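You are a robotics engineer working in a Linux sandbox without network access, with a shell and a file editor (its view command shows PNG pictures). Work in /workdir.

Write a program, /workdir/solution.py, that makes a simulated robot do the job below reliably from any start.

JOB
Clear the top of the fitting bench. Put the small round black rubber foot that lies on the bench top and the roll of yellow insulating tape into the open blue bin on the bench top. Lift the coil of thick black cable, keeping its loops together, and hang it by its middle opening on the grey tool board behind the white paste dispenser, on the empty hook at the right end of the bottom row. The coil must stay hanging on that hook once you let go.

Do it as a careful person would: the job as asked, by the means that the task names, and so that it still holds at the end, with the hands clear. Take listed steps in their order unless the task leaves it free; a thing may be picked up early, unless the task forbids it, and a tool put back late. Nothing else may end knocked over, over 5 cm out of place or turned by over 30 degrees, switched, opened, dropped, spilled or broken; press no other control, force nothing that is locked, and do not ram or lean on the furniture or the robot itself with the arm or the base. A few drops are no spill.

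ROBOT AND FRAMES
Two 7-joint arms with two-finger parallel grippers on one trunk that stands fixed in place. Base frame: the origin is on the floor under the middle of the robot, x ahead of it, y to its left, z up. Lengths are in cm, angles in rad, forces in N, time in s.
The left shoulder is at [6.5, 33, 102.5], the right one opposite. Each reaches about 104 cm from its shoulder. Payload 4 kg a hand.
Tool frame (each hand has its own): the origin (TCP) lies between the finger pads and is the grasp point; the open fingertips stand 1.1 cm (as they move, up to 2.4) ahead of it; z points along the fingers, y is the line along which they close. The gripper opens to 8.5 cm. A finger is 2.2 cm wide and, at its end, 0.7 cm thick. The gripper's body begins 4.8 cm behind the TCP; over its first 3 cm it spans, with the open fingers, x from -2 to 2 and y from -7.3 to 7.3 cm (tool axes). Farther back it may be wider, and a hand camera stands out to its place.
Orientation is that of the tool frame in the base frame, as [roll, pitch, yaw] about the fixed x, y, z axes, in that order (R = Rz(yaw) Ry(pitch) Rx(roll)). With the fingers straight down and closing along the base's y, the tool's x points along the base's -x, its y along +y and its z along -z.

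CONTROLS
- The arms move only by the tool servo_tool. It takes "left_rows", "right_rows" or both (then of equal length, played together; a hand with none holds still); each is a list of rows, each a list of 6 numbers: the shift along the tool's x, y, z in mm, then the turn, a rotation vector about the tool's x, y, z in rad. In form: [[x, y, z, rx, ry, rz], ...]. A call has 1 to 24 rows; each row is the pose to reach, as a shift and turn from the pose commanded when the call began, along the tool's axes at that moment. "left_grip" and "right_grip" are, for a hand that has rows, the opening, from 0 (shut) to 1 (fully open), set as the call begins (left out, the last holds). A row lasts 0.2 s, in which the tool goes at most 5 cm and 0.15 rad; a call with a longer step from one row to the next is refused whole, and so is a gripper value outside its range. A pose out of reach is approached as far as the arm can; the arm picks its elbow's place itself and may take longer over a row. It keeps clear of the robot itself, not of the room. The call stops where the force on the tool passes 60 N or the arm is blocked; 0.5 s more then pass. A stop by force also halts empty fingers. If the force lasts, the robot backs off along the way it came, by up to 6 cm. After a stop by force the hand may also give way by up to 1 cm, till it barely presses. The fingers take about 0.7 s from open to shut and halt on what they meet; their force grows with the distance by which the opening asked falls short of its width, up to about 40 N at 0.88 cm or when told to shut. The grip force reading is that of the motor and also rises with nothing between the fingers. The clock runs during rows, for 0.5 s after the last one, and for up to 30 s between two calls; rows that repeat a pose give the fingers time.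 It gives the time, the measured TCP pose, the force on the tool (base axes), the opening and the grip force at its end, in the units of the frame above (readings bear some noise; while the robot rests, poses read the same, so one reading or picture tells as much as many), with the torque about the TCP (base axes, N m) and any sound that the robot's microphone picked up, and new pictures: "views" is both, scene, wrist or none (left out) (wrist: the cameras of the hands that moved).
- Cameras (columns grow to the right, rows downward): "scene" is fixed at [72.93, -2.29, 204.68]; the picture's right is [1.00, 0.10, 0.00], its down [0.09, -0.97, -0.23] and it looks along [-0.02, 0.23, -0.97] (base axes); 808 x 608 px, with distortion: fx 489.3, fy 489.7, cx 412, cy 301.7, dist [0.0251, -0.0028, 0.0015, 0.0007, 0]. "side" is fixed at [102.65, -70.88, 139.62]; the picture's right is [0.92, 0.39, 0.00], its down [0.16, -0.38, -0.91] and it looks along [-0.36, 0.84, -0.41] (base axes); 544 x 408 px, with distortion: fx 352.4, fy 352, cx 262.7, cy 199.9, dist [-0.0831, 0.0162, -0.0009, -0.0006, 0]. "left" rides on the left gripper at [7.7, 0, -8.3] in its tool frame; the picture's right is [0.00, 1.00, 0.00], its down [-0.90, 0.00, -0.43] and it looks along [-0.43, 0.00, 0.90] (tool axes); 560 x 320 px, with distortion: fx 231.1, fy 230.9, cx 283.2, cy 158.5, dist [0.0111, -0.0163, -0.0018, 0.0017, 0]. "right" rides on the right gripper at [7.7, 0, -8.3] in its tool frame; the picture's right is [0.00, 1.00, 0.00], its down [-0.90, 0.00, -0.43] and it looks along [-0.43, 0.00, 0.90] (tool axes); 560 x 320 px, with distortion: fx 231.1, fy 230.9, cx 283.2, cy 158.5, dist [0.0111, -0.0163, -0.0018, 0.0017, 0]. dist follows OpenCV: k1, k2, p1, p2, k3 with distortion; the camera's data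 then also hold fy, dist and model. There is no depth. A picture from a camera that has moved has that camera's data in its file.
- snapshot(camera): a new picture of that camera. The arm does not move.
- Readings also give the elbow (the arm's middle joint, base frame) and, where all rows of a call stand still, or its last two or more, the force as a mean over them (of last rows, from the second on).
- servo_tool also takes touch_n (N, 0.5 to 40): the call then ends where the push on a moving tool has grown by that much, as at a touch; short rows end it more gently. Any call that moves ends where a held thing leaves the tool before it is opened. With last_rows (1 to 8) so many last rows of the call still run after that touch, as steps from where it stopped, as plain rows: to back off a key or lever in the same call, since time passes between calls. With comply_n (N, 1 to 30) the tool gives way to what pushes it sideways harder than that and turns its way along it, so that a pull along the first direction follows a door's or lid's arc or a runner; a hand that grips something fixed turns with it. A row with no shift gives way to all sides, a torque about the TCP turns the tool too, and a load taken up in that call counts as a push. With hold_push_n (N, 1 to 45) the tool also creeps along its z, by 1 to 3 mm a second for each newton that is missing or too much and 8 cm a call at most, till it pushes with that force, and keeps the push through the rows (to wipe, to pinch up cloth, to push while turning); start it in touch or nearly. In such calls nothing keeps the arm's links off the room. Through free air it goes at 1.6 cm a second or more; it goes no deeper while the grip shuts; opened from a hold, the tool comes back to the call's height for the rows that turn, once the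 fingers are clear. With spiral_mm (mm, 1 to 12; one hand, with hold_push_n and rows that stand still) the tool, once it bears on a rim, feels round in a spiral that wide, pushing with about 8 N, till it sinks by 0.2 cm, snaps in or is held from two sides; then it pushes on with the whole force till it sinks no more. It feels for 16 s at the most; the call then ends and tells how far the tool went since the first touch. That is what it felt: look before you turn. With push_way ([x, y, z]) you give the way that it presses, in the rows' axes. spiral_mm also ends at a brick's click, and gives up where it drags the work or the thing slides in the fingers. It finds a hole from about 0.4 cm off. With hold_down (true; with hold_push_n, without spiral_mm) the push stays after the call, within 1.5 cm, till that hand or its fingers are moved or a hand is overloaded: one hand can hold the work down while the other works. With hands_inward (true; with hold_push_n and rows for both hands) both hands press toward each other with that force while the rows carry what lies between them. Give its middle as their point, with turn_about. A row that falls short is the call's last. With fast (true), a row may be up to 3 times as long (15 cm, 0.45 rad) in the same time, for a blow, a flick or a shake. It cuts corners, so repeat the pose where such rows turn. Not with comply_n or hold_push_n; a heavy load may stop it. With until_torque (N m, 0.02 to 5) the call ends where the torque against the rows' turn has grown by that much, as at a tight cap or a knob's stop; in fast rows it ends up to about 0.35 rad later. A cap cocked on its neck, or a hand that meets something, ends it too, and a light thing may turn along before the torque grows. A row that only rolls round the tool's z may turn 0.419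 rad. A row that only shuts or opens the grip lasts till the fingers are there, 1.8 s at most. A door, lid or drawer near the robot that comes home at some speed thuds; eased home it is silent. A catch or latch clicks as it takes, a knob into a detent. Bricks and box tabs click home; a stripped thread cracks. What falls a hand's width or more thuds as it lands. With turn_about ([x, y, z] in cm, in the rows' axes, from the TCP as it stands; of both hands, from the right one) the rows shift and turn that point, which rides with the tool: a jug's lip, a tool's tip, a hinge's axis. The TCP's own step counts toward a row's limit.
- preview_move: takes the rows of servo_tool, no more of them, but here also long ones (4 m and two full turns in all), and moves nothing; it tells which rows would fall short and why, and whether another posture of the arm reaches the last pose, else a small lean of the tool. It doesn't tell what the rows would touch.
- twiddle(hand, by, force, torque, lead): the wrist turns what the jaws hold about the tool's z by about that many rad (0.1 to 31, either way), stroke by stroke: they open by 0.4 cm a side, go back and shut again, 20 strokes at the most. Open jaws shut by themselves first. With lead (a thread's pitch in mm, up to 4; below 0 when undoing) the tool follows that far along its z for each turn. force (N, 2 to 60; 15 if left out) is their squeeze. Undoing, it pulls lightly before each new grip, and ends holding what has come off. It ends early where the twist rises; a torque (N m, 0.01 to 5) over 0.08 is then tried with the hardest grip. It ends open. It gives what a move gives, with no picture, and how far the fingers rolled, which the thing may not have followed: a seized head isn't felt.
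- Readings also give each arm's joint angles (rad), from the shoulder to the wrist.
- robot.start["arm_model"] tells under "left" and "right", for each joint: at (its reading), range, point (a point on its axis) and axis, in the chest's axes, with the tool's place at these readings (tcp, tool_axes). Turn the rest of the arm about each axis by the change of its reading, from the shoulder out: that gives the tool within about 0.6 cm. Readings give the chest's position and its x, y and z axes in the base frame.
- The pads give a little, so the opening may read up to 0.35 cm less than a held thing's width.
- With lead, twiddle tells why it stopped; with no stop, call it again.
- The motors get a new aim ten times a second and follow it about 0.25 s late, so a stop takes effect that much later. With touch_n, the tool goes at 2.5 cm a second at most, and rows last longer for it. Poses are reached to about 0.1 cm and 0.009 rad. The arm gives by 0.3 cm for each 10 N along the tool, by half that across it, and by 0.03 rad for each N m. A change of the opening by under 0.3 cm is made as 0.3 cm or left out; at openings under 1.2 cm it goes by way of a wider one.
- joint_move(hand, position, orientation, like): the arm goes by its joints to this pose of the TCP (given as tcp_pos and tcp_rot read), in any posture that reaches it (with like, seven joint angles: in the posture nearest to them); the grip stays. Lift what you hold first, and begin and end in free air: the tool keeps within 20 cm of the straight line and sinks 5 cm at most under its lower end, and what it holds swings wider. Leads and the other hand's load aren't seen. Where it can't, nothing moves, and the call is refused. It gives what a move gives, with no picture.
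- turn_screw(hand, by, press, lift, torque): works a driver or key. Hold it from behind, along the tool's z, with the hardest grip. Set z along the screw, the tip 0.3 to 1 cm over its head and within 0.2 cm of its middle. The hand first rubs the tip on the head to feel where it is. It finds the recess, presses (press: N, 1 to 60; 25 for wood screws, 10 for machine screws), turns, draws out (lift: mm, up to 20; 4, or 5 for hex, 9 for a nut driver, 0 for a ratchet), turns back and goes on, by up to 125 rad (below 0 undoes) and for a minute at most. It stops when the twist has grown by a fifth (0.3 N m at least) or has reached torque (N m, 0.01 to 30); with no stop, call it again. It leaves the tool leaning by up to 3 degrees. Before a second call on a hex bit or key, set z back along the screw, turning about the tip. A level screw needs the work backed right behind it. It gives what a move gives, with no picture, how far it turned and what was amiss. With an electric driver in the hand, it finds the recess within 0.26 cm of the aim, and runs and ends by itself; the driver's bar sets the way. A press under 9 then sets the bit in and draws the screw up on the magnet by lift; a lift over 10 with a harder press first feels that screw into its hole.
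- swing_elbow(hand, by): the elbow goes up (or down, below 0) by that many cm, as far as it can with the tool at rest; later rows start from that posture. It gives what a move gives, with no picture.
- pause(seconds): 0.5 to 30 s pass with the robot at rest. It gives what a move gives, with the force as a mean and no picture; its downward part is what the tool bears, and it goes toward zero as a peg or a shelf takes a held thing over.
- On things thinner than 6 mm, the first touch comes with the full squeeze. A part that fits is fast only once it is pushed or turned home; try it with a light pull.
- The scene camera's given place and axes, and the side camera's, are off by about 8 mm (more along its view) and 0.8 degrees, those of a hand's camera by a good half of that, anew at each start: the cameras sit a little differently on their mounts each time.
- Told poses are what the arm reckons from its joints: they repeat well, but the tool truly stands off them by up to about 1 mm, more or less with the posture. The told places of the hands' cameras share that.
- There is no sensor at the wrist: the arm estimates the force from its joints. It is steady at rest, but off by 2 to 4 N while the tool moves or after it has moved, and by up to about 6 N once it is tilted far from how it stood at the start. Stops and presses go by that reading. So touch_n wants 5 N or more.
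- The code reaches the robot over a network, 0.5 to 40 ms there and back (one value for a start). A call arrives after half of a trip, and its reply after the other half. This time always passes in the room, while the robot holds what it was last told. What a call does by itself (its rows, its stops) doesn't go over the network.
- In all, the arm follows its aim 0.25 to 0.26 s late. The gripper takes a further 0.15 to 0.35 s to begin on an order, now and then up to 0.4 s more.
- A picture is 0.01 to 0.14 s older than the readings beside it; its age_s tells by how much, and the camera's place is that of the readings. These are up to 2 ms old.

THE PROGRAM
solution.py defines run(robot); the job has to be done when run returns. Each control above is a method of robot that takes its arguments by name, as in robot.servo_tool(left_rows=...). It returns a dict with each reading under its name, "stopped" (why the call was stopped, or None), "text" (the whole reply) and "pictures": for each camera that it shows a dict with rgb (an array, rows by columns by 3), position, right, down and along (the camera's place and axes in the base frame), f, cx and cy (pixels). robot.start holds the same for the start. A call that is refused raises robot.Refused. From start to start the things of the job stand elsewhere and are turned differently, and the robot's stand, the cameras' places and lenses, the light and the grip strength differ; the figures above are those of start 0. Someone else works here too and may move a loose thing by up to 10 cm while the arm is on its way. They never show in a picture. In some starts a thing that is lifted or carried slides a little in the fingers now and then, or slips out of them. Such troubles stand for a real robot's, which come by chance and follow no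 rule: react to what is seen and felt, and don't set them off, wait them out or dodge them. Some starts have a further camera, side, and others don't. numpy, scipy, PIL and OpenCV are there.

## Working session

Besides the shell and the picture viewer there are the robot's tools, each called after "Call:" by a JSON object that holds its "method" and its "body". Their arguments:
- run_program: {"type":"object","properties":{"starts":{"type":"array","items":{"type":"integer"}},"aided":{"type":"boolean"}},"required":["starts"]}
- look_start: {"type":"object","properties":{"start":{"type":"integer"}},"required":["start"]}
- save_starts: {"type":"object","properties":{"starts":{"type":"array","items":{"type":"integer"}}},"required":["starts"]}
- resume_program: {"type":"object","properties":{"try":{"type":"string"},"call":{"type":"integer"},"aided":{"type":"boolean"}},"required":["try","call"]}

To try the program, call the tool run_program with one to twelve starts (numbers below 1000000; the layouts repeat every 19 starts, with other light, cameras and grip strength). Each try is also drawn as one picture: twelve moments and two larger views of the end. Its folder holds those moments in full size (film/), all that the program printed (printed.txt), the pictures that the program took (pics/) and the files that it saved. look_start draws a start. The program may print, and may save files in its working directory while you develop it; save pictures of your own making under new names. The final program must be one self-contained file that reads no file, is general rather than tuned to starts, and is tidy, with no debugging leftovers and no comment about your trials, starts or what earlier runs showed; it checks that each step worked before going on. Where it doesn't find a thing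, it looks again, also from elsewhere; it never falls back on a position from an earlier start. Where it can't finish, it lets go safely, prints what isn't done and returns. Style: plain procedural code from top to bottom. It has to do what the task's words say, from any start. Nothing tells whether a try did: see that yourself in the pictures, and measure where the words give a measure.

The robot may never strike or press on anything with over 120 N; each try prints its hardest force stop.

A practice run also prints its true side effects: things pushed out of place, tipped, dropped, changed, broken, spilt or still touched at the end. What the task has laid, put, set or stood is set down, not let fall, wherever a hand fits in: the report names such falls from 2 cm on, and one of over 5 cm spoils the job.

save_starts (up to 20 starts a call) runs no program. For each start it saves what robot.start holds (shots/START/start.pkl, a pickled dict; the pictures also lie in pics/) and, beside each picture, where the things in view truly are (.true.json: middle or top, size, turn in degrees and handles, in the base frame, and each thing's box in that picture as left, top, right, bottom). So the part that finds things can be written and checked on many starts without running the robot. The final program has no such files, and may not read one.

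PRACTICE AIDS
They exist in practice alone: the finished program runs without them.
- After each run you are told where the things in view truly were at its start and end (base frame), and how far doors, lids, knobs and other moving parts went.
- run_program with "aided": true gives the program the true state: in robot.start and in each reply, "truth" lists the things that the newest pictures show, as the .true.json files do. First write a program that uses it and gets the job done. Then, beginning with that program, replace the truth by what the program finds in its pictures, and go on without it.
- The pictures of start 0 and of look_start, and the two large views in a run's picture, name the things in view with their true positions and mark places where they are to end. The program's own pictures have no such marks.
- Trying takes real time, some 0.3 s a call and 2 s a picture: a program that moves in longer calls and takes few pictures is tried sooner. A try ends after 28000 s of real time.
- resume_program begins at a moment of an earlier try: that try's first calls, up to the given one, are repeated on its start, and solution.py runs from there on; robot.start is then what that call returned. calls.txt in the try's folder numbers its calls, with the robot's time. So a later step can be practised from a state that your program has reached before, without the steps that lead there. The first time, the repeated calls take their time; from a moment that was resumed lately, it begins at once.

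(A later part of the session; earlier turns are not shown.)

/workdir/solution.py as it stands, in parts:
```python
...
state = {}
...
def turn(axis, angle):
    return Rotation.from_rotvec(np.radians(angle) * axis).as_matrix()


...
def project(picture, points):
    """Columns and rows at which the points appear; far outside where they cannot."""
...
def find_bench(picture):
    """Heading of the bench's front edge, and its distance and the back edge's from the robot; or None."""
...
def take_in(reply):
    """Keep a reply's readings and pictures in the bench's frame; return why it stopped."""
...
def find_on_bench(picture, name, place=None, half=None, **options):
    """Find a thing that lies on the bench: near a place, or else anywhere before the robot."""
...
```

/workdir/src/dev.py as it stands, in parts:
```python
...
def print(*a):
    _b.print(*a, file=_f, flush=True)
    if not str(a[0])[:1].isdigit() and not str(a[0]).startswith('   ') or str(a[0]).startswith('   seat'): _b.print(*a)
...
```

Call:
{"method": "run_program", "body": {"starts": [120,121,122,123,124,125,126,127,128,129,130,131]}}

```text
start 120: the program ran to its end; ended at 214 s after 99 calls; force stops 0; side effects: none; picture: runs/043_start120/film.png
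truly, at the start (base frame, cm): rubber foot middle [56.4, 16.1, 78.8], turned -93.0 degrees; parts bin middle [85.0, 1.6, 82.8], turned 45.0 degrees; insulating tape middle [50.3, 29.2, 78.9], turned 50.0 degrees; tied cable coil middle [59.1, 56.9, 81.2], turned -140.0 degrees; bottom right middle tool board hook top [87.6, 81.3, 117.7], turned -45.0 degrees; paste dispenser lever middle [46.6, 67.8, 116.5], turned to -0.0 degrees (shut 0.0, open 70.0); paste dispenser ram middle [42.1, 70.4, 100.0], slid to -0.0 (shut 0.0, open 6.0)
truly, at the end (base frame, cm): rubber foot middle [82.2, 6.0, 80.7], turned -76.0 degrees; parts bin middle [84.8, 1.9, 82.9], turned 46.0 degrees; insulating tape middle [88.2, 3.6, 80.3], turned 42.0 degrees; tied cable coil middle [86.1, 78.5, 110.7], turned -124.0 degrees; bottom right middle tool board hook top [87.6, 81.3, 117.7], turned -45.0 degrees; paste dispenser lever middle [46.6, 67.8, 116.5], turned to -0.0 degrees (shut 0.0, open 70.0); paste dispenser ram middle [42.1, 70.4, 100.0], slid to -0.0 (shut 0.0, open 6.0); driver cord middle [71.1, 38.5, 78.6]; electric screwdriver middle [68.5, 19.2, 79.8], turned -45.0 degrees
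truly, parts that move: paste dispenser lever turns from 0 (shut) to 70 (open) degrees: -0 at the start, -0 to -0 on the way, -0 at the end; paste dispenser ram slides from 0 (shut) to 60 (open) mm: -0 at the start, -0 to -0 on the way, -0 at the end; screwdriver bit turns from 0 (shut) to 360 (open) degrees: 0 at the start, 0 to 1.1 on the way, 1 at the end; driver controller torque dial turns from 0 (shut) to 240 (open) degrees: 0 at the start, 0 to 0 on the way, 0 at the end; driver controller power switch turns from 0 (shut) to 60 (open) degrees: -0 at the start, -0 to -0 on the way, -0 at the end
The foot and the tape lie in the bin, and the coil hangs.

start 121: the program ran to its end; ended at 238 s after 112 calls; force stops 0; side effects: none; picture: runs/043_start121/film.png
truly, at the start (base frame, cm): rubber foot middle [67.2, 4.1, 78.8], turned 46.0 degrees; parts bin middle [92.1, -5.5, 82.8], turned 45.0 degrees; insulating tape middle [63.9, 14.4, 78.9], turned 45.0 degrees; tied cable coil middle [42.8, 39.3, 81.2], turned 43.0 degrees; bottom right middle tool board hook top [94.7, 74.2, 117.7], turned -45.0 degrees; paste dispenser lever middle [53.7, 60.7, 116.5], turned to -0.0 degrees (shut 0.0, open 70.0); paste dispenser ram middle [49.2, 63.3, 100.0], slid to -0.0 (shut 0.0, open 6.0)
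truly, at the end (base frame, cm): rubber foot middle [89.3, -1.8, 80.7], turned 115.0 degrees; parts bin middle [92.1, -5.1, 82.9], turned 48.0 degrees; insulating tape middle [95.3, -4.0, 80.3], turned 15.0 degrees; tied cable coil middle [92.9, 71.8, 111.1], turned -32.0 degrees; bottom right middle tool board hook top [94.7, 74.2, 117.7], turned -45.0 degrees; paste dispenser lever middle [53.7, 60.7, 116.5], turned to -0.0 degrees (shut 0.0, open 70.0); paste dispenser ram middle [49.2, 63.3, 100.0], slid to -0.0 (shut 0.0, open 6.0); driver cord middle [78.1, 31.4, 78.6]; electric screwdriver middle [75.6, 12.0, 79.8], turned -45.0 degrees; driver controller torque dial middle [93.6, 39.1, 82.0], turned to 0.0 degrees (shut 0.0, open 240.0)
truly, parts that move: paste dispenser lever turns from 0 (shut) to 70 (open) degrees: -0 at the start, -0 to -0 on the way, -0 at the end; paste dispenser ram slides from 0 (shut) to 60 (open) mm: -0 at the start, -0 to -0 on the way, -0 at the end; screwdriver bit turns from 0 (shut) to 360 (open) degrees: 0 at the start, 0 to 1.1 on the way, 1 at the end; driver controller power switch turns from 0 (shut) to 60 (open) degrees: -0 at the start, -0 to -0 on the way, -0 at the end; driver controller torque dial turns from 0 (shut) to 240 (open) degrees: 0 at the start, 0 to 0 on the way, 0 at the end
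foot: the foot is no longer where it was
The foot and the tape lie in the bin, and the coil hangs.

start 122: the program ran to its end; ended at 368 s after 150 calls; force stops 0; side effects: none; picture: runs/043_start122/film.png
truly, at the start (base frame, cm): rubber foot middle [65.4, 7.4, 78.8], turned -113.0 degrees; parts bin middle [88.6, -2.0, 82.8], turned 45.0 degrees; insulating tape middle [54.0, 23.3, 78.9], turned 126.0 degrees; tied cable coil middle [43.0, 43.9, 81.2], turned 107.0 degrees; bottom right middle tool board hook top [91.1, 77.8, 117.7], turned -45.0 degrees; paste dispenser lever middle [50.1, 64.3, 116.5], turned to -0.0 degrees (shut 0.0, open 70.0); paste dispenser ram middle [45.6, 66.8, 100.0], slid to -0.0 (shut 0.0, open 6.0)
truly, at the end (base frame, cm): rubber foot middle [65.4, 7.4, 78.8], turned -113.0 degrees; parts bin middle [89.0, -1.5, 83.0], turned 48.0 degrees; insulating tape middle [85.7, 1.7, 80.9], turned 150.0 degrees; tied cable coil middle [89.4, 75.0, 110.4], turned 43.0 degrees; bottom right middle tool board hook top [91.1, 77.8, 117.7], turned -45.0 degrees; paste dispenser lever middle [50.1, 64.3, 116.5], turned to -0.0 degrees (shut 0.0, open 70.0); paste dispenser ram middle [45.6, 66.8, 100.0], slid to -0.0 (shut 0.0, open 6.0); driver cord middle [74.6, 34.9, 78.6]; electric screwdriver middle [72.1, 15.5, 79.8], turned -44.0 degrees; driver controller torque dial middle [90.1, 42.7, 82.0], turned to 0.0 degrees (shut 0.0, open 240.0)
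truly, parts that move: paste dispenser lever turns from 0 (shut) to 70 (open) degrees: -0 at the start, -0 to -0 on the way, -0 at the end; paste dispenser ram slides from 0 (shut) to 60 (open) mm: -0 at the start, -0 to -0 on the way, -0 at the end; screwdriver bit turns from 0 (shut) to 360 (open) degrees: 0 at the start, 0 to 0 on the way, 0 at the end; driver controller torque dial turns from 0 (shut) to 240 (open) degrees: 0 at the start, 0 to 0 on the way, 0 at the end; driver controller power switch turns from 0 (shut) to 60 (open) degrees: -0 at the start, -0 to -0 on the way, -0 at the end
foot: the right hand did not get where it should: out of reach
foot: the right hand did not get where it should: out of reach
foot: the right hand did not get where it should: out of reach
foot: the right hand did not get where it should: out of reach
foot: the right hand did not get where it should: out of reach
foot: the right hand did not get where it should: out of reach
foot: the right hand did not get where it should: out of reach
foot: the right hand did not get where it should: out of reach
foot: the right hand did not get where it should: out of reach
foot: the right hand did not get where it should: out of reach
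foot: the right hand did not get where it should: out of reach
foot: the right hand did not get where it should: out of reach
foot: the right hand did not get where it should: out of reach
foot: the right hand did not get where it should: out of reach
foot: the right hand did not get where it should: out of reach
Not done: the foot would not go into the bin

start 123: the program ran to its end; ended at 213 s after 99 calls; force stops 0; side effects: none; picture: runs/043_start123/film.png
truly, at the start (base frame, cm): rubber foot middle [68.3, 4.4, 78.8], turned -51.0 degrees; parts bin middle [88.6, -2.0, 82.8], turned 45.0 degrees; insulating tape middle [54.0, 23.1, 78.9], turned -31.0 degrees; tied cable coil middle [42.6, 43.7, 81.2], turned -27.0 degrees; bottom right middle tool board hook top [91.1, 77.8, 117.7], turned -45.0 degrees; paste dispenser lever middle [50.1, 64.3, 116.5], turned to -0.0 degrees (shut 0.0, open 70.0); paste dispenser ram middle [45.6, 66.8, 100.0], slid to -0.0 (shut 0.0, open 6.0)
truly, at the end (base frame, cm): rubber foot middle [84.8, 1.8, 80.7], turned -41.0 degrees; parts bin middle [88.1, -1.9, 82.8], turned 45.0 degrees; insulating tape middle [90.8, 0.5, 80.4], turned -34.0 degrees; tied cable coil middle [89.7, 76.0, 110.1], turned -135.0 degrees; bottom right middle tool board hook top [91.1, 77.8, 117.7], turned -45.0 degrees; paste dispenser lever middle [50.1, 64.3, 116.5], turned to -0.0 degrees (shut 0.0, open 70.0); paste dispenser ram middle [45.6, 66.8, 100.0], slid to -0.0 (shut 0.0, open 6.0); driver cord middle [74.5, 35.0, 78.6]; electric screwdriver middle [71.8, 15.8, 79.8], turned -45.0 degrees
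truly, parts that move: paste dispenser lever turns from 0 (shut) to 70 (open) degrees: -0 at the start, -0 to -0 on the way, -0 at the end; paste dispenser ram slides from 0 (shut) to 60 (open) mm: -0 at the start, -0 to -0 on the way, -0 at the end; screwdriver bit turns from 0 (shut) to 360 (open) degrees: 0 at the start, 0 to 0.3 on the way, 0.2 at the end; driver controller power switch turns from 0 (shut) to 60 (open) degrees: -0 at the start, -0 to -0 on the way, -0 at the end; driver controller torque dial turns from 0 (shut) to 240 (open) degrees: 0 at the start, 0 to 0 on the way, 0 at the end
The foot and the tape lie in the bin, and the coil hangs.

start 124: the program ran to its end; ended at 217 s after 99 calls; force stops 0; side effects: none; picture: runs/043_start124/film.png
truly, at the start (base frame, cm): rubber foot middle [48.6, 23.0, 78.8], turned -57.0 degrees; parts bin middle [88.6, -2.0, 82.8], turned 45.0 degrees; insulating tape middle [63.9, 12.2, 78.9], turned -128.0 degrees; tied cable coil middle [56.9, 48.6, 81.2], turned -137.0 degrees; bottom right middle tool board hook top [91.1, 77.8, 117.7], turned -45.0 degrees; paste dispenser lever middle [50.1, 64.3, 116.5], turned to -0.0 degrees (shut 0.0, open 70.0); paste dispenser ram middle [45.6, 66.8, 100.0], slid to -0.0 (shut 0.0, open 6.0)
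truly, at the end (base frame, cm): rubber foot middle [85.2, 2.4, 80.8], turned -49.0 degrees; parts bin middle [88.1, -1.7, 82.9], turned 44.0 degrees; insulating tape middle [91.6, 0.2, 80.3], turned -141.0 degrees; tied cable coil middle [89.6, 75.6, 110.2], turned -143.0 degrees; bottom right middle tool board hook top [91.1, 77.8, 117.7], turned -45.0 degrees; paste dispenser lever middle [50.1, 64.3, 116.5], turned to -0.0 degrees (shut 0.0, open 70.0); paste dispenser ram middle [45.6, 66.8, 100.0], slid to -0.0 (shut 0.0, open 6.0); driver cord middle [74.6, 34.9, 78.7]; electric screwdriver middle [72.0, 15.6, 79.8], turned -45.0 degrees
truly, parts that move: paste dispenser lever turns from 0 (shut) to 70 (open) degrees: -0 at the start, -0 to -0 on the way, -0 at the end; paste dispenser ram slides from 0 (shut) to 60 (open) mm: -0 at the start, -0 to -0 on the way, -0 at the end; screwdriver bit turns from 0 (shut) to 360 (open) degrees: 0 at the start, 0 to 1.2 on the way, 1.1 at the end; driver controller torque dial turns from 0 (shut) to 240 (open) degrees: 0 at the start, 0 to 0 on the way, 0 at the end; driver controller power switch turns from 0 (shut) to 60 (open) degrees: -0 at the start, -0 to -0 on the way, -0 at the end
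The foot and the tape lie in the bin, and the coil hangs.

start 125: the program ran to its end; ended at 273 s after 129 calls; force stops 0; side effects: none; picture: runs/043_start125/film.png
truly, at the start (base frame, cm): rubber foot middle [62.4, 11.7, 78.8], turned 32.0 degrees; parts bin middle [88.6, -2.0, 82.8], turned 45.0 degrees; insulating tape middle [59.0, 22.3, 78.9], turned 136.0 degrees; tied cable coil middle [44.1, 42.7, 81.2], turned 135.0 degrees; bottom right middle tool board hook top [91.1, 77.8, 117.7], turned -45.0 degrees; paste dispenser lever middle [50.1, 64.3, 116.5], turned to -0.0 degrees (shut 0.0, open 70.0); paste dispenser ram middle [45.6, 66.8, 100.0], slid to -0.0 (shut 0.0, open 6.0)
truly, at the end (base frame, cm): rubber foot middle [85.0, 1.0, 80.7], turned 28.0 degrees; parts bin middle [88.2, -2.1, 82.9], turned 45.0 degrees; insulating tape middle [90.9, -0.2, 80.4], turned 136.0 degrees; tied cable coil middle [89.4, 74.9, 110.4], turned 41.0 degrees; bottom right middle tool board hook top [91.1, 77.8, 117.7], turned -45.0 degrees; paste dispenser lever middle [50.1, 64.3, 116.5], turned to -0.0 degrees (shut 0.0, open 70.0); paste dispenser ram middle [45.6, 66.8, 100.0], slid to -0.0 (shut 0.0, open 6.0); driver cord middle [74.6, 34.9, 78.6]; electric screwdriver middle [72.0, 15.4, 79.8], turned -45.0 degrees; driver controller torque dial middle [90.1, 42.7, 82.0], turned to 0.0 degrees (shut 0.0, open 240.0)
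truly, parts that move: paste dispenser lever turns from 0 (shut) to 70 (open) degrees: -0 at the start, -0 to -0 on the way, -0 at the end; paste dispenser ram slides from 0 (shut) to 60 (open) mm: -0 at the start, -0 to -0 on the way, -0 at the end; screwdriver bit turns from 0 (shut) to 360 (open) degrees: 0 at the start, 0 to 0.7 on the way, 0.7 at the end; driver controller power switch turns from 0 (shut) to 60 (open) degrees: -0 at the start, -0 to -0 on the way, -0 at the end; driver controller torque dial turns from 0 (shut) to 240 (open) degrees: 0 at the start, 0 to 0 on the way, 0 at the end
foot: the foot is no longer where it was
coil: it has slipped out of the fingers
The foot and the tape lie in the bin, and the coil hangs.

start 126: the program ran to its end; ended at 210 s after 99 calls; force stops 0; side effects: none; picture: runs/043_start126/film.png
truly, at the start (base frame, cm): rubber foot middle [57.4, 25.4, 78.8], turned 145.0 degrees; parts bin middle [92.1, -5.5, 82.8], turned 45.0 degrees; insulating tape middle [69.7, 4.4, 78.9], turned 58.0 degrees; tied cable coil middle [47.6, 39.1, 81.2], turned 135.0 degrees; bottom right middle tool board hook top [94.7, 74.2, 117.7], turned -45.0 degrees; paste dispenser lever middle [53.7, 60.7, 116.5], turned to -0.0 degrees (shut 0.0, open 70.0); paste dispenser ram middle [49.2, 63.3, 100.0], slid to -0.0 (shut 0.0, open 6.0)
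truly, at the end (base frame, cm): rubber foot middle [89.9, -1.6, 80.7], turned 114.0 degrees; parts bin middle [92.2, -5.2, 82.9], turned 47.0 degrees; insulating tape middle [95.9, -3.8, 80.3], turned 37.0 degrees; tied cable coil middle [93.1, 71.7, 110.3], turned 42.0 degrees; bottom right middle tool board hook top [94.7, 74.2, 117.7], turned -45.0 degrees; paste dispenser lever middle [53.7, 60.7, 116.5], turned to -0.0 degrees (shut 0.0, open 70.0); paste dispenser ram middle [49.2, 63.3, 100.0], slid to -0.0 (shut 0.0, open 6.0); driver cord middle [78.1, 31.3, 78.6]; electric screwdriver middle [75.6, 11.9, 79.8], turned -44.0 degrees; driver controller torque dial middle [93.6, 39.1, 82.0], turned to 0.0 degrees (shut 0.0, open 240.0)
truly, parts that move: paste dispenser lever turns from 0 (shut) to 70 (open) degrees: -0 at the start, -0 to -0 on the way, -0 at the end; paste dispenser ram slides from 0 (shut) to 60 (open) mm: -0 at the start, -0 to -0 on the way, -0 at the end; screwdriver bit turns from 0 (shut) to 360 (open) degrees: 0 at the start, 0 to 0.1 on the way, 0.1 at the end; driver controller torque dial turns from 0 (shut) to 240 (open) degrees: 0 at the start, 0 to 0 on the way, 0 at the end; driver controller power switch turns from 0 (shut) to 60 (open) degrees: -0 at the start, -0 to -0 on the way, -0 at the end
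The foot and the tape lie in the bin, and the coil hangs.

start 127: the program ran to its end; ended at 236 s after 116 calls; force stops 0; side effects: none; picture: runs/043_start127/film.png
truly, at the start (base frame, cm): rubber foot middle [67.0, 8.3, 78.8], turned 111.0 degrees; parts bin middle [88.6, -2.0, 82.8], turned 45.0 degrees; insulating tape middle [52.0, 23.7, 78.9], turned 45.0 degrees; tied cable coil middle [46.7, 42.9, 81.2], turned -42.0 degrees; bottom right middle tool board hook top [91.1, 77.8, 117.7], turned -45.0 degrees; paste dispenser lever middle [50.1, 64.3, 116.5], turned to -0.0 degrees (shut 0.0, open 70.0); paste dispenser ram middle [45.6, 66.8, 100.0], slid to -0.0 (shut 0.0, open 6.0)
truly, at the end (base frame, cm): rubber foot middle [84.9, 1.5, 80.7], turned 118.0 degrees; parts bin middle [88.2, -2.0, 82.9], turned 45.0 degrees; insulating tape middle [91.2, 0.4, 80.4], turned 44.0 degrees; tied cable coil middle [89.5, 75.6, 110.2], turned -137.0 degrees; bottom right middle tool board hook top [91.1, 77.8, 117.7], turned -45.0 degrees; paste dispenser lever middle [50.1, 64.3, 116.5], turned to -0.0 degrees (shut 0.0, open 70.0); paste dispenser ram middle [45.6, 66.8, 100.0], slid to -0.0 (shut 0.0, open 6.0); driver cord middle [74.6, 34.9, 78.6]; electric screwdriver middle [72.0, 15.5, 79.8], turned -45.0 degrees; driver controller torque dial middle [90.1, 42.7, 82.0], turned to 0.0 degrees (shut 0.0, open 240.0)
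truly, parts that move: paste dispenser lever turns from 0 (shut) to 70 (open) degrees: -0 at the start, -0 to -0 on the way, -0 at the end; paste dispenser ram slides from 0 (shut) to 60 (open) mm: -0 at the start, -0 to -0 on the way, -0 at the end; screwdriver bit turns from 0 (shut) to 360 (open) degrees: 0 at the start, 0 to 0.1 on the way, 0.1 at the end; driver controller power switch turns from 0 (shut) to 60 (open) degrees: -0 at the start, -0 to -0 on the way, -0 at the end; driver controller torque dial turns from 0 (shut) to 240 (open) degrees: 0 at the start, 0 to 0 on the way, 0 at the end
tape: it has slipped out of the fingers
The foot and the tape lie in the bin, and the coil hangs.

start 128: the program ran to its end; ended at 206 s after 99 calls; force stops 0; side effects: none; picture: runs/043_start128/film.png
truly, at the start (base frame, cm): rubber foot middle [73.8, -1.8, 78.8], turned 97.0 degrees; parts bin middle [95.6, -9.1, 82.8], turned 45.0 degrees; insulating tape middle [61.5, 19.0, 78.9], turned 101.0 degrees; tied cable coil middle [51.2, 35.6, 81.2], turned 135.0 degrees; bottom right middle tool board hook top [98.2, 70.7, 117.7], turned -45.0 degrees; paste dispenser lever middle [57.2, 57.2, 116.5], turned to -0.0 degrees (shut 0.0, open 70.0); paste dispenser ram middle [52.7, 59.8, 100.0], slid to -0.0 (shut 0.0, open 6.0)
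truly, at the end (base frame, cm): rubber foot middle [92.4, -5.4, 80.7], turned 108.0 degrees; parts bin middle [95.1, -9.4, 82.9], turned 44.0 degrees; insulating tape middle [98.5, -7.7, 80.3], turned 69.0 degrees; tied cable coil middle [96.7, 68.3, 110.3], turned 44.0 degrees; bottom right middle tool board hook top [98.2, 70.7, 117.7], turned -45.0 degrees; paste dispenser lever middle [57.2, 57.2, 116.5], turned to -0.0 degrees (shut 0.0, open 70.0); paste dispenser ram middle [52.7, 59.8, 100.0], slid to -0.0 (shut 0.0, open 6.0); driver cord middle [81.7, 27.8, 78.6]; electric screwdriver middle [79.0, 8.3, 79.8], turned -45.0 degrees
truly, parts that move: paste dispenser lever turns from 0 (shut) to 70 (open) degrees: -0 at the start, -0 to -0 on the way, -0 at the end; paste dispenser ram slides from 0 (shut) to 60 (open) mm: -0 at the start, -0 to -0 on the way, -0 at the end; screwdriver bit turns from 0 (shut) to 360 (open) degrees: 0 at the start, 0 to 0 on the way, 0 at the end; driver controller power switch turns from 0 (shut) to 60 (open) degrees: -0 at the start, -0 to -0 on the way, -0 at the end; driver controller torque dial turns from 0 (shut) to 240 (open) degrees: 0 at the start, 0 to 0 on the way, 0 at the end
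The foot and the tape lie in the bin, and the coil hangs.

start 129: the program ran to its end; ended at 217 s after 99 calls; force stops 0; side effects: none; picture: runs/043_start129/film.png
truly, at the start (base frame, cm): rubber foot middle [69.9, 8.1, 78.8], turned 106.0 degrees; parts bin middle [88.6, -2.0, 82.8], turned 45.0 degrees; insulating tape middle [52.0, 23.7, 78.9], turned 45.0 degrees; tied cable coil middle [44.1, 42.7, 81.2], turned 135.0 degrees; bottom right middle tool board hook top [91.1, 77.8, 117.7], turned -45.0 degrees; paste dispenser lever middle [50.1, 64.3, 116.5], turned to -0.0 degrees (shut 0.0, open 70.0); paste dispenser ram middle [45.6, 66.8, 100.0], slid to -0.0 (shut 0.0, open 6.0)
truly, at the end (base frame, cm): rubber foot middle [84.6, 1.9, 80.8], turned 117.0 degrees; parts bin middle [88.0, -1.6, 82.9], turned 45.0 degrees; insulating tape middle [90.5, 0.7, 80.4], turned 44.0 degrees; tied cable coil middle [89.1, 75.7, 110.3], turned 51.0 degrees; bottom right middle tool board hook top [91.1, 77.8, 117.7], turned -45.0 degrees; paste dispenser lever middle [50.1, 64.3, 116.5], turned to -0.0 degrees (shut 0.0, open 70.0); paste dispenser ram middle [45.6, 66.8, 100.0], slid to -0.0 (shut 0.0, open 6.0); driver cord middle [74.6, 35.0, 78.7]; electric screwdriver middle [72.0, 15.7, 79.8], turned -45.0 degrees; driver controller torque dial middle [90.1, 42.7, 82.0], turned to 0.0 degrees (shut 0.0, open 240.0)
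truly, parts that move: paste dispenser lever turns from 0 (shut) to 70 (open) degrees: -0 at the start, -0 to -0 on the way, -0 at the end; paste dispenser ram slides from 0 (shut) to 60 (open) mm: -0 at the start, -0 to -0 on the way, -0 at the end; screwdriver bit turns from 0 (shut) to 360 (open) degrees: 0 at the start, 0 to 0.2 on the way, 0.1 at the end; driver controller power switch turns from 0 (shut) to 60 (open) degrees: -0 at the start, -0 to -0 on the way, -0 at the end; driver controller torque dial turns from 0 (shut) to 240 (open) degrees: 0 at the start, 0 to 0 on the way, 0 at the end
The foot and the tape lie in the bin, and the coil hangs.

start 130: the program ran to its end; ended at 195 s after 92 calls; force stops 0; side effects: none; picture: runs/043_start130/film.png
truly, at the start (base frame, cm): rubber foot middle [54.9, 17.8, 78.8], turned 31.0 degrees; parts bin middle [85.0, 1.6, 82.8], turned 45.0 degrees; insulating tape middle [52.3, 28.8, 78.9], turned 67.0 degrees; tied cable coil middle [54.7, 53.7, 81.2], turned 47.0 degrees; bottom right middle tool board hook top [87.6, 81.3, 117.7], turned -45.0 degrees; paste dispenser lever middle [46.6, 67.8, 116.5], turned to -0.0 degrees (shut 0.0, open 70.0); paste dispenser ram middle [42.1, 70.4, 100.0], slid to -0.0 (shut 0.0, open 6.0)
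truly, at the end (base frame, cm): rubber foot middle [82.5, 3.4, 80.6], turned 29.0 degrees; parts bin middle [85.0, 1.6, 82.9], turned 45.0 degrees; insulating tape middle [89.0, 3.5, 80.3], turned 69.0 degrees; tied cable coil middle [85.4, 79.1, 110.8], turned 46.0 degrees; bottom right middle tool board hook top [87.6, 81.3, 117.7], turned -45.0 degrees; paste dispenser lever middle [46.6, 67.8, 116.5], turned to -0.0 degrees (shut 0.0, open 70.0); paste dispenser ram middle [42.1, 70.4, 100.0], slid to -0.0 (shut 0.0, open 6.0); driver cord middle [71.1, 38.4, 78.7]; electric screwdriver middle [68.6, 19.1, 79.8], turned -45.0 degrees; driver controller torque dial middle [86.5, 46.2, 82.0], turned to 0.0 degrees (shut 0.0, open 240.0)
truly, parts that move: paste dispenser lever turns from 0 (shut) to 70 (open) degrees: -0 at the start, -0 to -0 on the way, -0 at the end; paste dispenser ram slides from 0 (shut) to 60 (open) mm: -0 at the start, -0 to -0 on the way, -0 at the end; screwdriver bit turns from 0 (shut) to 360 (open) degrees: 0 at the start, 0 to 0 on the way, 0 at the end; driver controller torque dial turns from 0 (shut) to 240 (open) degrees: 0 at the start, 0 to 0 on the way, 0 at the end; driver controller power switch turns from 0 (shut) to 60 (open) degrees: -0 at the start, -0 to -0 on the way, -0 at the end
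foot: it has slipped out of the fingers
The foot and the tape lie in the bin, and the coil hangs.

start 131: the program ran to its end; ended at 216 s after 99 calls; force stops 0; side effects: none; picture: runs/043_start131/film.png
truly, at the start (base frame, cm): rubber foot middle [62.3, 14.1, 78.8], turned 127.0 degrees; parts bin middle [88.6, -2.0, 82.8], turned 45.0 degrees; insulating tape middle [50.5, 22.8, 78.9], turned -43.0 degrees; tied cable coil middle [44.9, 41.4, 81.2], turned -47.0 degrees; bottom right middle tool board hook top [91.1, 77.8, 117.7], turned -45.0 degrees; paste dispenser lever middle [50.1, 64.3, 116.5], turned to -0.0 degrees (shut 0.0, open 70.0); paste dispenser ram middle [45.6, 66.8, 100.0], slid to -0.0 (shut 0.0, open 6.0)
truly, at the end (base frame, cm): rubber foot middle [85.7, 1.4, 80.7], turned 148.0 degrees; parts bin middle [88.4, -2.0, 82.9], turned 46.0 degrees; insulating tape middle [91.2, -1.3, 80.3], turned -63.0 degrees; tied cable coil middle [89.6, 75.0, 110.7], turned -121.0 degrees; bottom right middle tool board hook top [91.1, 77.8, 117.7], turned -45.0 degrees; paste dispenser lever middle [50.1, 64.3, 116.5], turned to -0.0 degrees (shut 0.0, open 70.0); paste dispenser ram middle [45.6, 66.8, 100.0], slid to -0.0 (shut 0.0, open 6.0); driver cord middle [74.6, 35.0, 78.6]; electric screwdriver middle [72.0, 15.5, 79.8], turned -46.0 degrees; driver controller torque dial middle [90.1, 42.7, 82.0], turned to 0.0 degrees (shut 0.0, open 240.0)
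truly, parts that move: paste dispenser lever turns from 0 (shut) to 70 (open) degrees: -0 at the start, -0 to -0 on the way, -0 at the end; paste dispenser ram slides from 0 (shut) to 60 (open) mm: -0 at the start, -0 to -0 on the way, -0 at the end; screwdriver bit turns from 0 (shut) to 360 (open) degrees: 0 at the start, 0 to 7 on the way, 6.8 at the end; driver controller torque dial turns from 0 (shut) to 240 (open) degrees: 0 at the start, 0 to 0 on the way, 0 at the end; driver controller power switch turns from 0 (shut) to 60 (open) degrees: -0 at the start, -0 to -0 on the way, -0 at the end
The foot and the tape lie in the bin, and the coil hangs.
```

```bash
cd /workdir && cp solution.py sol_v2.py && ls runs/043_start122 runs/043_start122/pics | head -60 && head -c 5000 runs/043_start122/calls.txt
```

```text
runs/043_start122:
calls.txt
film
film.png
pics
printed.txt
solution.py

runs/043_start122/pics:
000_left.json
000_left.png
000_right.json
000_right.png
000_scene.json
000_scene.png
000_side.json
000_side.png
001_scene.json
001_scene.png
006_right.json
006_right.png
013_right.json
013_right.png
020_right.json
020_right.png
027_right.json
027_right.png
034_right.json
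034_right.png
041_right.json
041_right.png
048_right.json
048_right.png
055_right.json
055_right.png
062_right.json
062_right.png
068_right.json
068_right.png
074_right.json
074_right.png
080_right.json
080_right.png
086_right.json
086_right.png
092_right.json
092_right.png
098_right.json
098_right.png
104_right.json
104_right.png
105_right.json
105_right.png
107_right.json
107_right.png
111_right.json
111_right.png
113_right.json
113_right.png
115_right.json
1 0.1 s snapshot
2 11.8 s joint_move
3 21.4 s joint_move
4 21.4 s snapshot
5 27.8 s servo_tool
6 29.3 s servo_tool
7 34.5 s joint_move
8 34.5 s snapshot
9 41.5 s servo_tool
10 42.8 s servo_tool
11 48.7 s joint_move
12 48.7 s snapshot
13 55.0 s servo_tool
14 56.5 s servo_tool
15 61.7 s joint_move
16 61.7 s snapshot
17 68.8 s servo_tool
18 70.5 s servo_tool
19 76.5 s joint_move
20 76.5 s snapshot
21 82.7 s servo_tool
22 84.2 s servo_tool
23 89.3 s joint_move
24 89.3 s snapshot
25 95.5 s servo_tool
26 96.9 s servo_tool
27 102.0 s joint_move
28 102.1 s snapshot
29 108.4 s servo_tool
30 109.7 s servo_tool
31 114.8 s joint_move
32 114.8 s snapshot
33 121.1 s servo_tool
34 122.6 s servo_tool
35 127.8 s joint_move
36 127.8 s snapshot
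37 134.1 s servo_tool
38 135.4 s servo_tool
39 140.6 s joint_move
40 140.6 s snapshot
41 146.8 s servo_tool
42 148.1 s servo_tool
43 153.3 s joint_move
44 153.3 s snapshot
45 159.5 s servo_tool
46 160.8 s servo_tool
47 166.0 s joint_move
48 166.0 s snapshot
49 172.2 s servo_tool
50 173.6 s servo_tool
51 178.8 s joint_move
52 178.8 s snapshot
53 184.9 s servo_tool
54 186.3 s servo_tool
55 191.5 s joint_move
56 191.5 s snapshot
57 197.7 s servo_tool
58 199.2 s servo_tool
59 204.4 s joint_move
60 204.4 s snapshot
61 210.7 s servo_tool
62 212.0 s servo_tool
63 217.2 s joint_move
64 217.2 s snapshot
65 217.4 s snapshot
66 220.9 s joint_move
67 220.9 s snapshot
68 222.5 s joint_move
69 226.4 s servo_tool
70 226.4 s snapshot
71 229.1 s servo_tool
72 229.1 s snapshot
73 231.1 s servo_tool
74 231.1 s snapshot
75 233.0 s servo_tool
76 234.1 s servo_tool
77 236.0 s servo_tool
78 239.9 s servo_tool
79 239.9 s snapshot
80 243.6 s servo_tool
81 245.3 s servo_tool
82 248.1 s servo_tool
83 250.0 s servo_tool
84 251.5 s servo_tool
85 253.2 s servo_tool
86 254.3 s servo_tool
87 256.2 s servo_tool
88 259.2 s joint_move
89 259.2 s snapshot
90 262.0 s joint_move
91 263.5 s servo_tool
92 269.9 s joint_move
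93 269.9 s snapshot
94 272.7 s servo_tool
95 272.7 s snapshot
96 274.5 s servo_tool
97 274.5 s snapshot
98 277.0 s servo_tool
99 283.6 s joint_move
100 283.6 s snapshot
101 286.1 s joint_move
102 289.6 s servo_tool
103 289.6 s snapshot
104 292.2 s servo_tool
105 292.2 s snapshot
106 294.7 s servo_tool
107 294.7 s snapshot
108 296.9 s servo_tool
109 298.6 s servo_tool
110 300.5 s servo_tool
111 305.1 s servo_tool
112 308.6 s servo_tool
113 312.4 s servo_tool
114 316.6 s joint_move
115 316.6 s snapshot
116 320.8 s servo_tool
117 320.8 s snapshot
118 324.4 s servo_tool
119 328.8 s servo_tool
120 329.7 s servo_tool
121 334.7 s servo_tool
122 338.7 s servo_tool
123 341.9 s servo_tool
124 344.0 s servo_tool
125 346.5 s servo_tool
126 347.4 s servo_tool
127 349.5 s servo_tool
128 349.5 s snapshot
129 352.6 s servo_tool
130 357.9 s servo_tool
131 360.2 s servo_tool
132 362.9 s servo_tool
133 364.8 s servo_tool
134 364.8 s snapshot
135 368.2 s servo_tool
```

View /workdir/runs/043_start122/film.png

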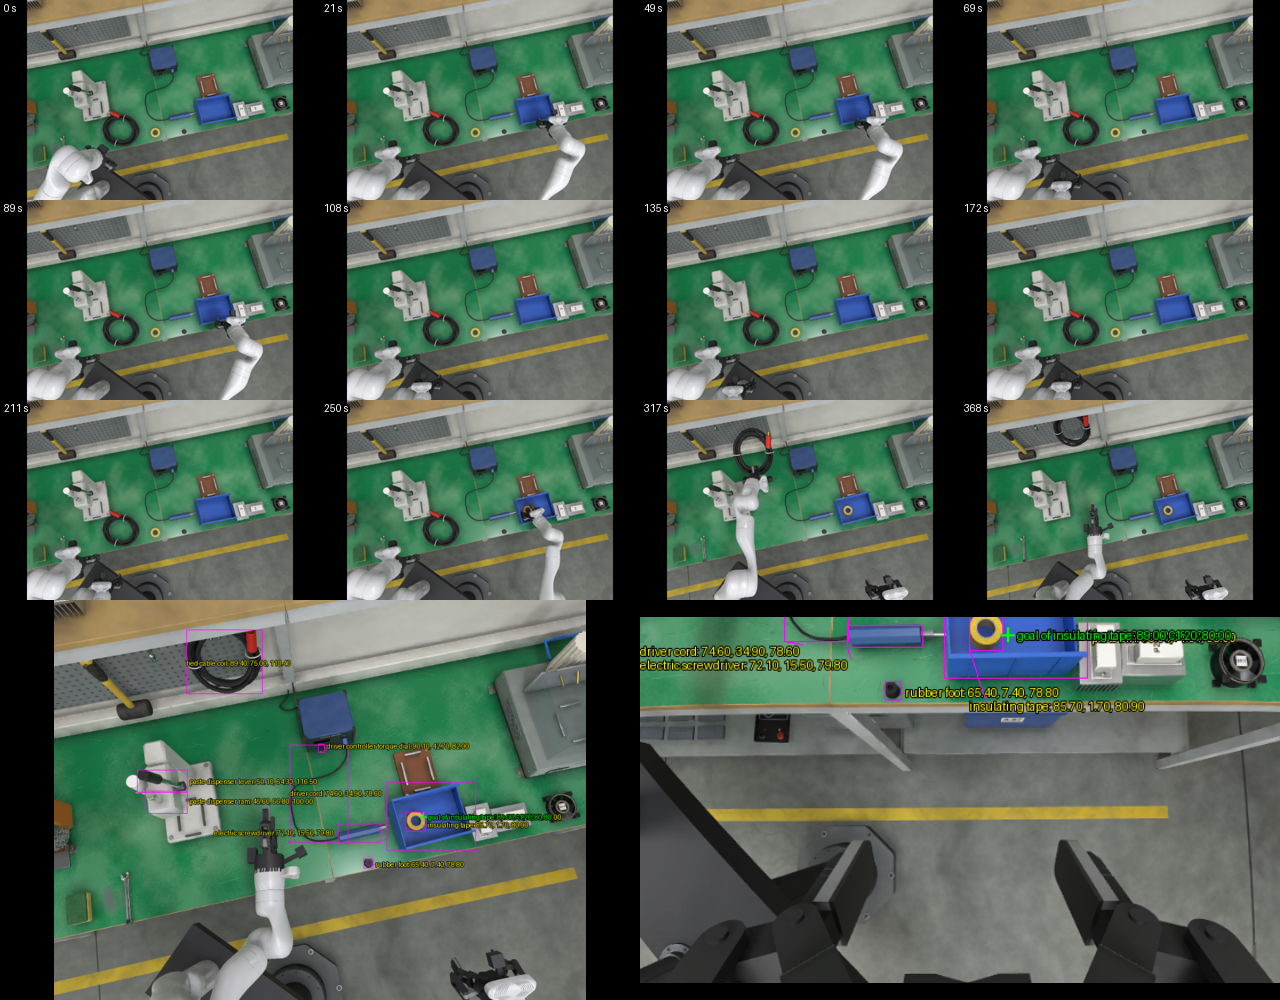

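```bash
cd /workdir && cat > t_s122.py <<'EOF'
import json, sys, numpy as np, cv2, importlib
from PIL import Image
import solution as S
def load(run, n):
    d=json.load(open(f'{run}/pics/{n}.json'))
    p={k:(np.array(v) if isinstance(v,list) else v) for k,v in d.items()}
    p['rgb']=np.array(Image.open(f'{run}/pics/{n}.png').convert('RGB'))
    return p
run=sys.argv[1]
S.state.update(axes=np.eye(3), pictures={}, places={}, trail=[], tried=[])
S.take_in(dict(pictures=dict(scene=load(run,'001_scene'))))
b=S.find_bench(S.state['pictures']['scene']); print(b)
S.state.update(axes=S.turn(S.Z,b[0]), front=b[1], back=b[2])
S.take_in(dict(pictures=dict(scene=load(run,'000_scene'))))
pic=S.state['pictures']['scene']
img=pic['rgb'].copy()
for name in S.THINGS:
    f=S.find_on_bench(pic,name); print(name,f, None if not f else S.state['axes']@f['place'])
    if f: cv2.circle(img, S.project(pic,f['place']).astype(int).tolist(), 9,(255,0,255),1)
f=S.find_on_bench(pic,'foot',S.state['axes'].T@[65.4,7.4,78.8],3); print('true foot',f)
Image.fromarray(img).save('v122.png')
EOF
python t_s122.py runs/043_start122
```

```text
(np.float64(-45.25), np.float64(49.103295398894375), np.float64(119.07327137720496))
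foot {'place': array([-23.5       ,  54.43662873,  78.8       ]), 'yaw': 0, 'score': 0.7110108733177185} [22.1157516 55.0135445 78.8      ]
tape {'place': array([22.16666667, 54.43662873, 79.7       ]), 'yaw': 0, 'score': 0.9766353368759155} [54.26575735 22.58174568 79.7       ]
coil {'place': array([-0.33333333, 60.83828339, 80.        ]), 'yaw': np.int64(-28), 'score': 0.7942537069320679} [42.97178757 43.06777577 80.        ]
bin {'place': array([63.66666667, 61.01996207, 86.4       ]), 'yaw': np.int64(-2), 'score': 0.7328343391418457} [88.15775547 -2.2561838  86.4       ]
true foot {'place': array([41.45385787, 51.15583253, 78.8       ]), 'yaw': 0, 'score': 0.7145728468894958}
```

View /workdir/v122.png

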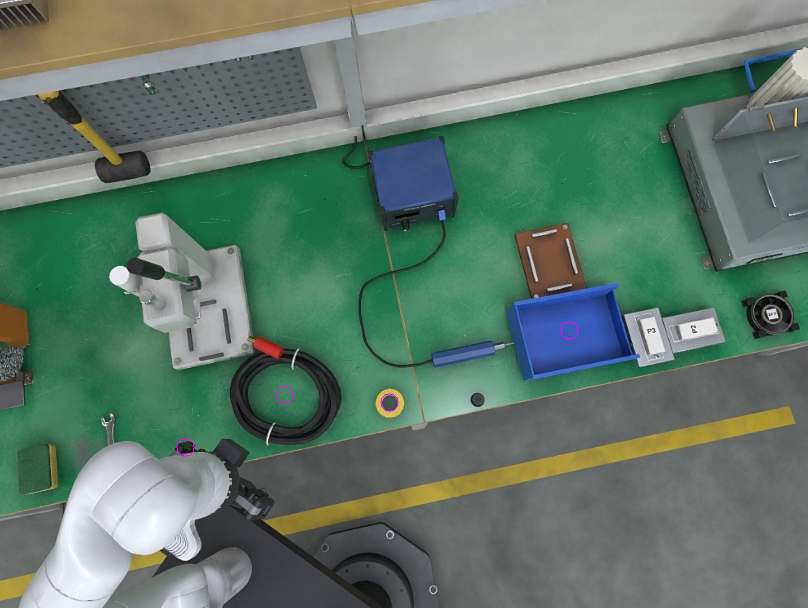

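```bash
cd /workdir && grep -n "def mask_fingers\|def take_in\|def places_to_look\|def search\|def view_from_above\|def run" src/*.py && ls shots | wc -l && ls shots | tr '\n' ' ' && ls shots/$(ls shots | head -1) shots/$(ls shots | head -1)/pics && cat smoke.py | head -80
```

```text
src/b_see.py:135:def mask_fingers(picture, hand):
src/d_move.py:3:def take_in(reply):
src/dev.py:14:def take_in(reply):
src/dev.py:41:def run(robot):
src/dev.py:54:def run(robot):
src/e_small.py:3:def view_from_above(robot, hand, place):
src/e_small.py:26:def places_to_look(robot, hand, name):
src/e_small.py:38:def search(robot, hand, name):
src/z_c.py:1:def run(robot):
src/z_coil.py:14:def run(robot):
src/z_g1.py:28:def run(robot):
src/z_grip.py:15:def run(robot):
src/z_main.py:16:def run(robot):
src/z_map.py:1:def run(robot):
src/z_run1.py:1:def run(robot):
src/z_t1.py:1:def run(robot):
src/z_t2.py:1:def run(robot):
src/z_t3.py:3:def run(robot):
20
0 1 10 11 12 13 14 15 16 17 18 19 2 3 4 5 6 7 8 9 shots/0:
pics
start.pkl

shots/0/pics:
000_left.json
000_left.png
000_left.true.json
000_right.json
000_right.png
000_right.true.json
000_scene.json
000_scene.png
000_scene.true.json
000_side.json
000_side.png
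000_side.true.json
# kinematic stand-in for the robot: start pictures only, every move arrives; catches plain coding errors
import pickle, sys, runpy, numpy as np, os
from scipy.spatial.transform import Rotation as R
class Stop(BaseException): pass
class Robot:
    class Refused(Exception): pass
    def __init__(s, n):
        s.start = pickle.load(open(f'/workdir/shots/{n}/start.pkl', 'rb')); s.now = {k: v for k, v in s.start.items() if k != 'pictures'}; s.n = 0
    def reply(s, **k):
        s.n += 1
        return {**s.now, 'stopped': None, 'pictures': {}, **k}
    def snapshot(s, camera):
        p = dict(s.start['pictures'][camera])
        if camera in ('left', 'right'):
            r0, r1 = (R.from_euler('xyz', d[camera + '_tcp_rot']) for d in (s.start, s.now)); d = r1 * r0.inv()
            p['position'] = s.now[camera + '_tcp_pos'] + d.apply(np.array(p['position']) - s.start[camera + '_tcp_pos'])
            for k in ('right', 'down', 'along'): p[k] = d.apply(p[k])
        return s.reply(pictures={camera: p})
    def joint_move(s, hand, position, orientation, like):
        s.now[hand + '_tcp_pos'] = position; s.now[hand + '_tcp_rot'] = orientation; return s.reply()
    def pause(s, seconds): return s.reply()
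    def swing_elbow(s, hand, by): return s.reply()
    def servo_tool(s, **k):
        for h in ('left', 'right'):
            if h + '_rows' in k:
                r = np.array(k[h + '_rows'][-1]); rot = R.from_euler('xyz', s.now[h + '_tcp_rot'])
                s.now[h + '_tcp_pos'] = list(s.now[h + '_tcp_pos'] + rot.apply(r[:3] / 10)); s.now[h + '_tcp_rot'] = list((rot * R.from_rotvec(r[3:])).as_euler('xyz'))
                if h + '_grip' in k: s.now[h + '_width'] = 8.5 * k[h + '_grip']
        return s.reply()
os.makedirs('/tmp/smoke', exist_ok=True); os.chdir('/tmp/smoke')
r = Robot(sys.argv[1] if len(sys.argv) > 1 else 0); runpy.run_path('/workdir/solution.py')['run'](r); print('calls', r.n)
```

Call:
{"method": "save_starts", "body": {"starts": [122,300,301,302,303,304,305,306,307,308,309,310,311,312,313,314,315,316,317,318]}}

```text
shots/122: start.pkl, pics/000_scene.true.json, pics/000_right.true.json, pics/000_left.true.json, pics/000_side.true.json
shots/300: start.pkl, pics/000_scene.true.json, pics/000_right.true.json, pics/000_left.true.json, pics/000_side.true.json
shots/301: start.pkl, pics/000_scene.true.json, pics/000_right.true.json, pics/000_left.true.json, pics/000_side.true.json
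shots/302: start.pkl, pics/000_scene.true.json, pics/000_right.true.json, pics/000_left.true.json, pics/000_side.true.json
shots/303: start.pkl, pics/000_scene.true.json, pics/000_right.true.json, pics/000_left.true.json, pics/000_side.true.json
shots/304: start.pkl, pics/000_scene.true.json, pics/000_right.true.json, pics/000_left.true.json, pics/000_side.true.json
shots/305: start.pkl, pics/000_scene.true.json, pics/000_right.true.json, pics/000_left.true.json, pics/000_side.true.json
shots/306: start.pkl, pics/000_scene.true.json, pics/000_right.true.json, pics/000_left.true.json, pics/000_side.true.json
shots/307: start.pkl, pics/000_scene.true.json, pics/000_right.true.json, pics/000_left.true.json, pics/000_side.true.json
shots/308: start.pkl, pics/000_scene.true.json, pics/000_right.true.json, pics/000_left.true.json, pics/000_side.true.json
shots/309: start.pkl, pics/000_scene.true.json, pics/000_right.true.json, pics/000_left.true.json, pics/000_side.true.json
shots/310: start.pkl, pics/000_scene.true.json, pics/000_right.true.json, pics/000_left.true.json, pics/000_side.true.json
shots/311: start.pkl, pics/000_scene.true.json, pics/000_right.true.json, pics/000_left.true.json, pics/000_side.true.json
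shots/312: start.pkl, pics/000_scene.true.json, pics/000_right.true.json, pics/000_left.true.json, pics/000_side.true.json
shots/313: start.pkl, pics/000_scene.true.json, pics/000_right.true.json, pics/000_left.true.json, pics/000_side.true.json
shots/314: start.pkl, pics/000_scene.true.json, pics/000_right.true.json, pics/000_left.true.json, pics/000_side.true.json
shots/315: start.pkl, pics/000_scene.true.json, pics/000_right.true.json, pics/000_left.true.json, pics/000_side.true.json
shots/316: start.pkl, pics/000_scene.true.json, pics/000_right.true.json, pics/000_left.true.json, pics/000_side.true.json
shots/317: start.pkl, pics/000_scene.true.json, pics/000_right.true.json, pics/000_left.true.json, pics/000_side.true.json
shots/318: start.pkl, pics/000_scene.true.json, pics/000_right.true.json, pics/000_left.true.json, pics/000_side.true.json
```

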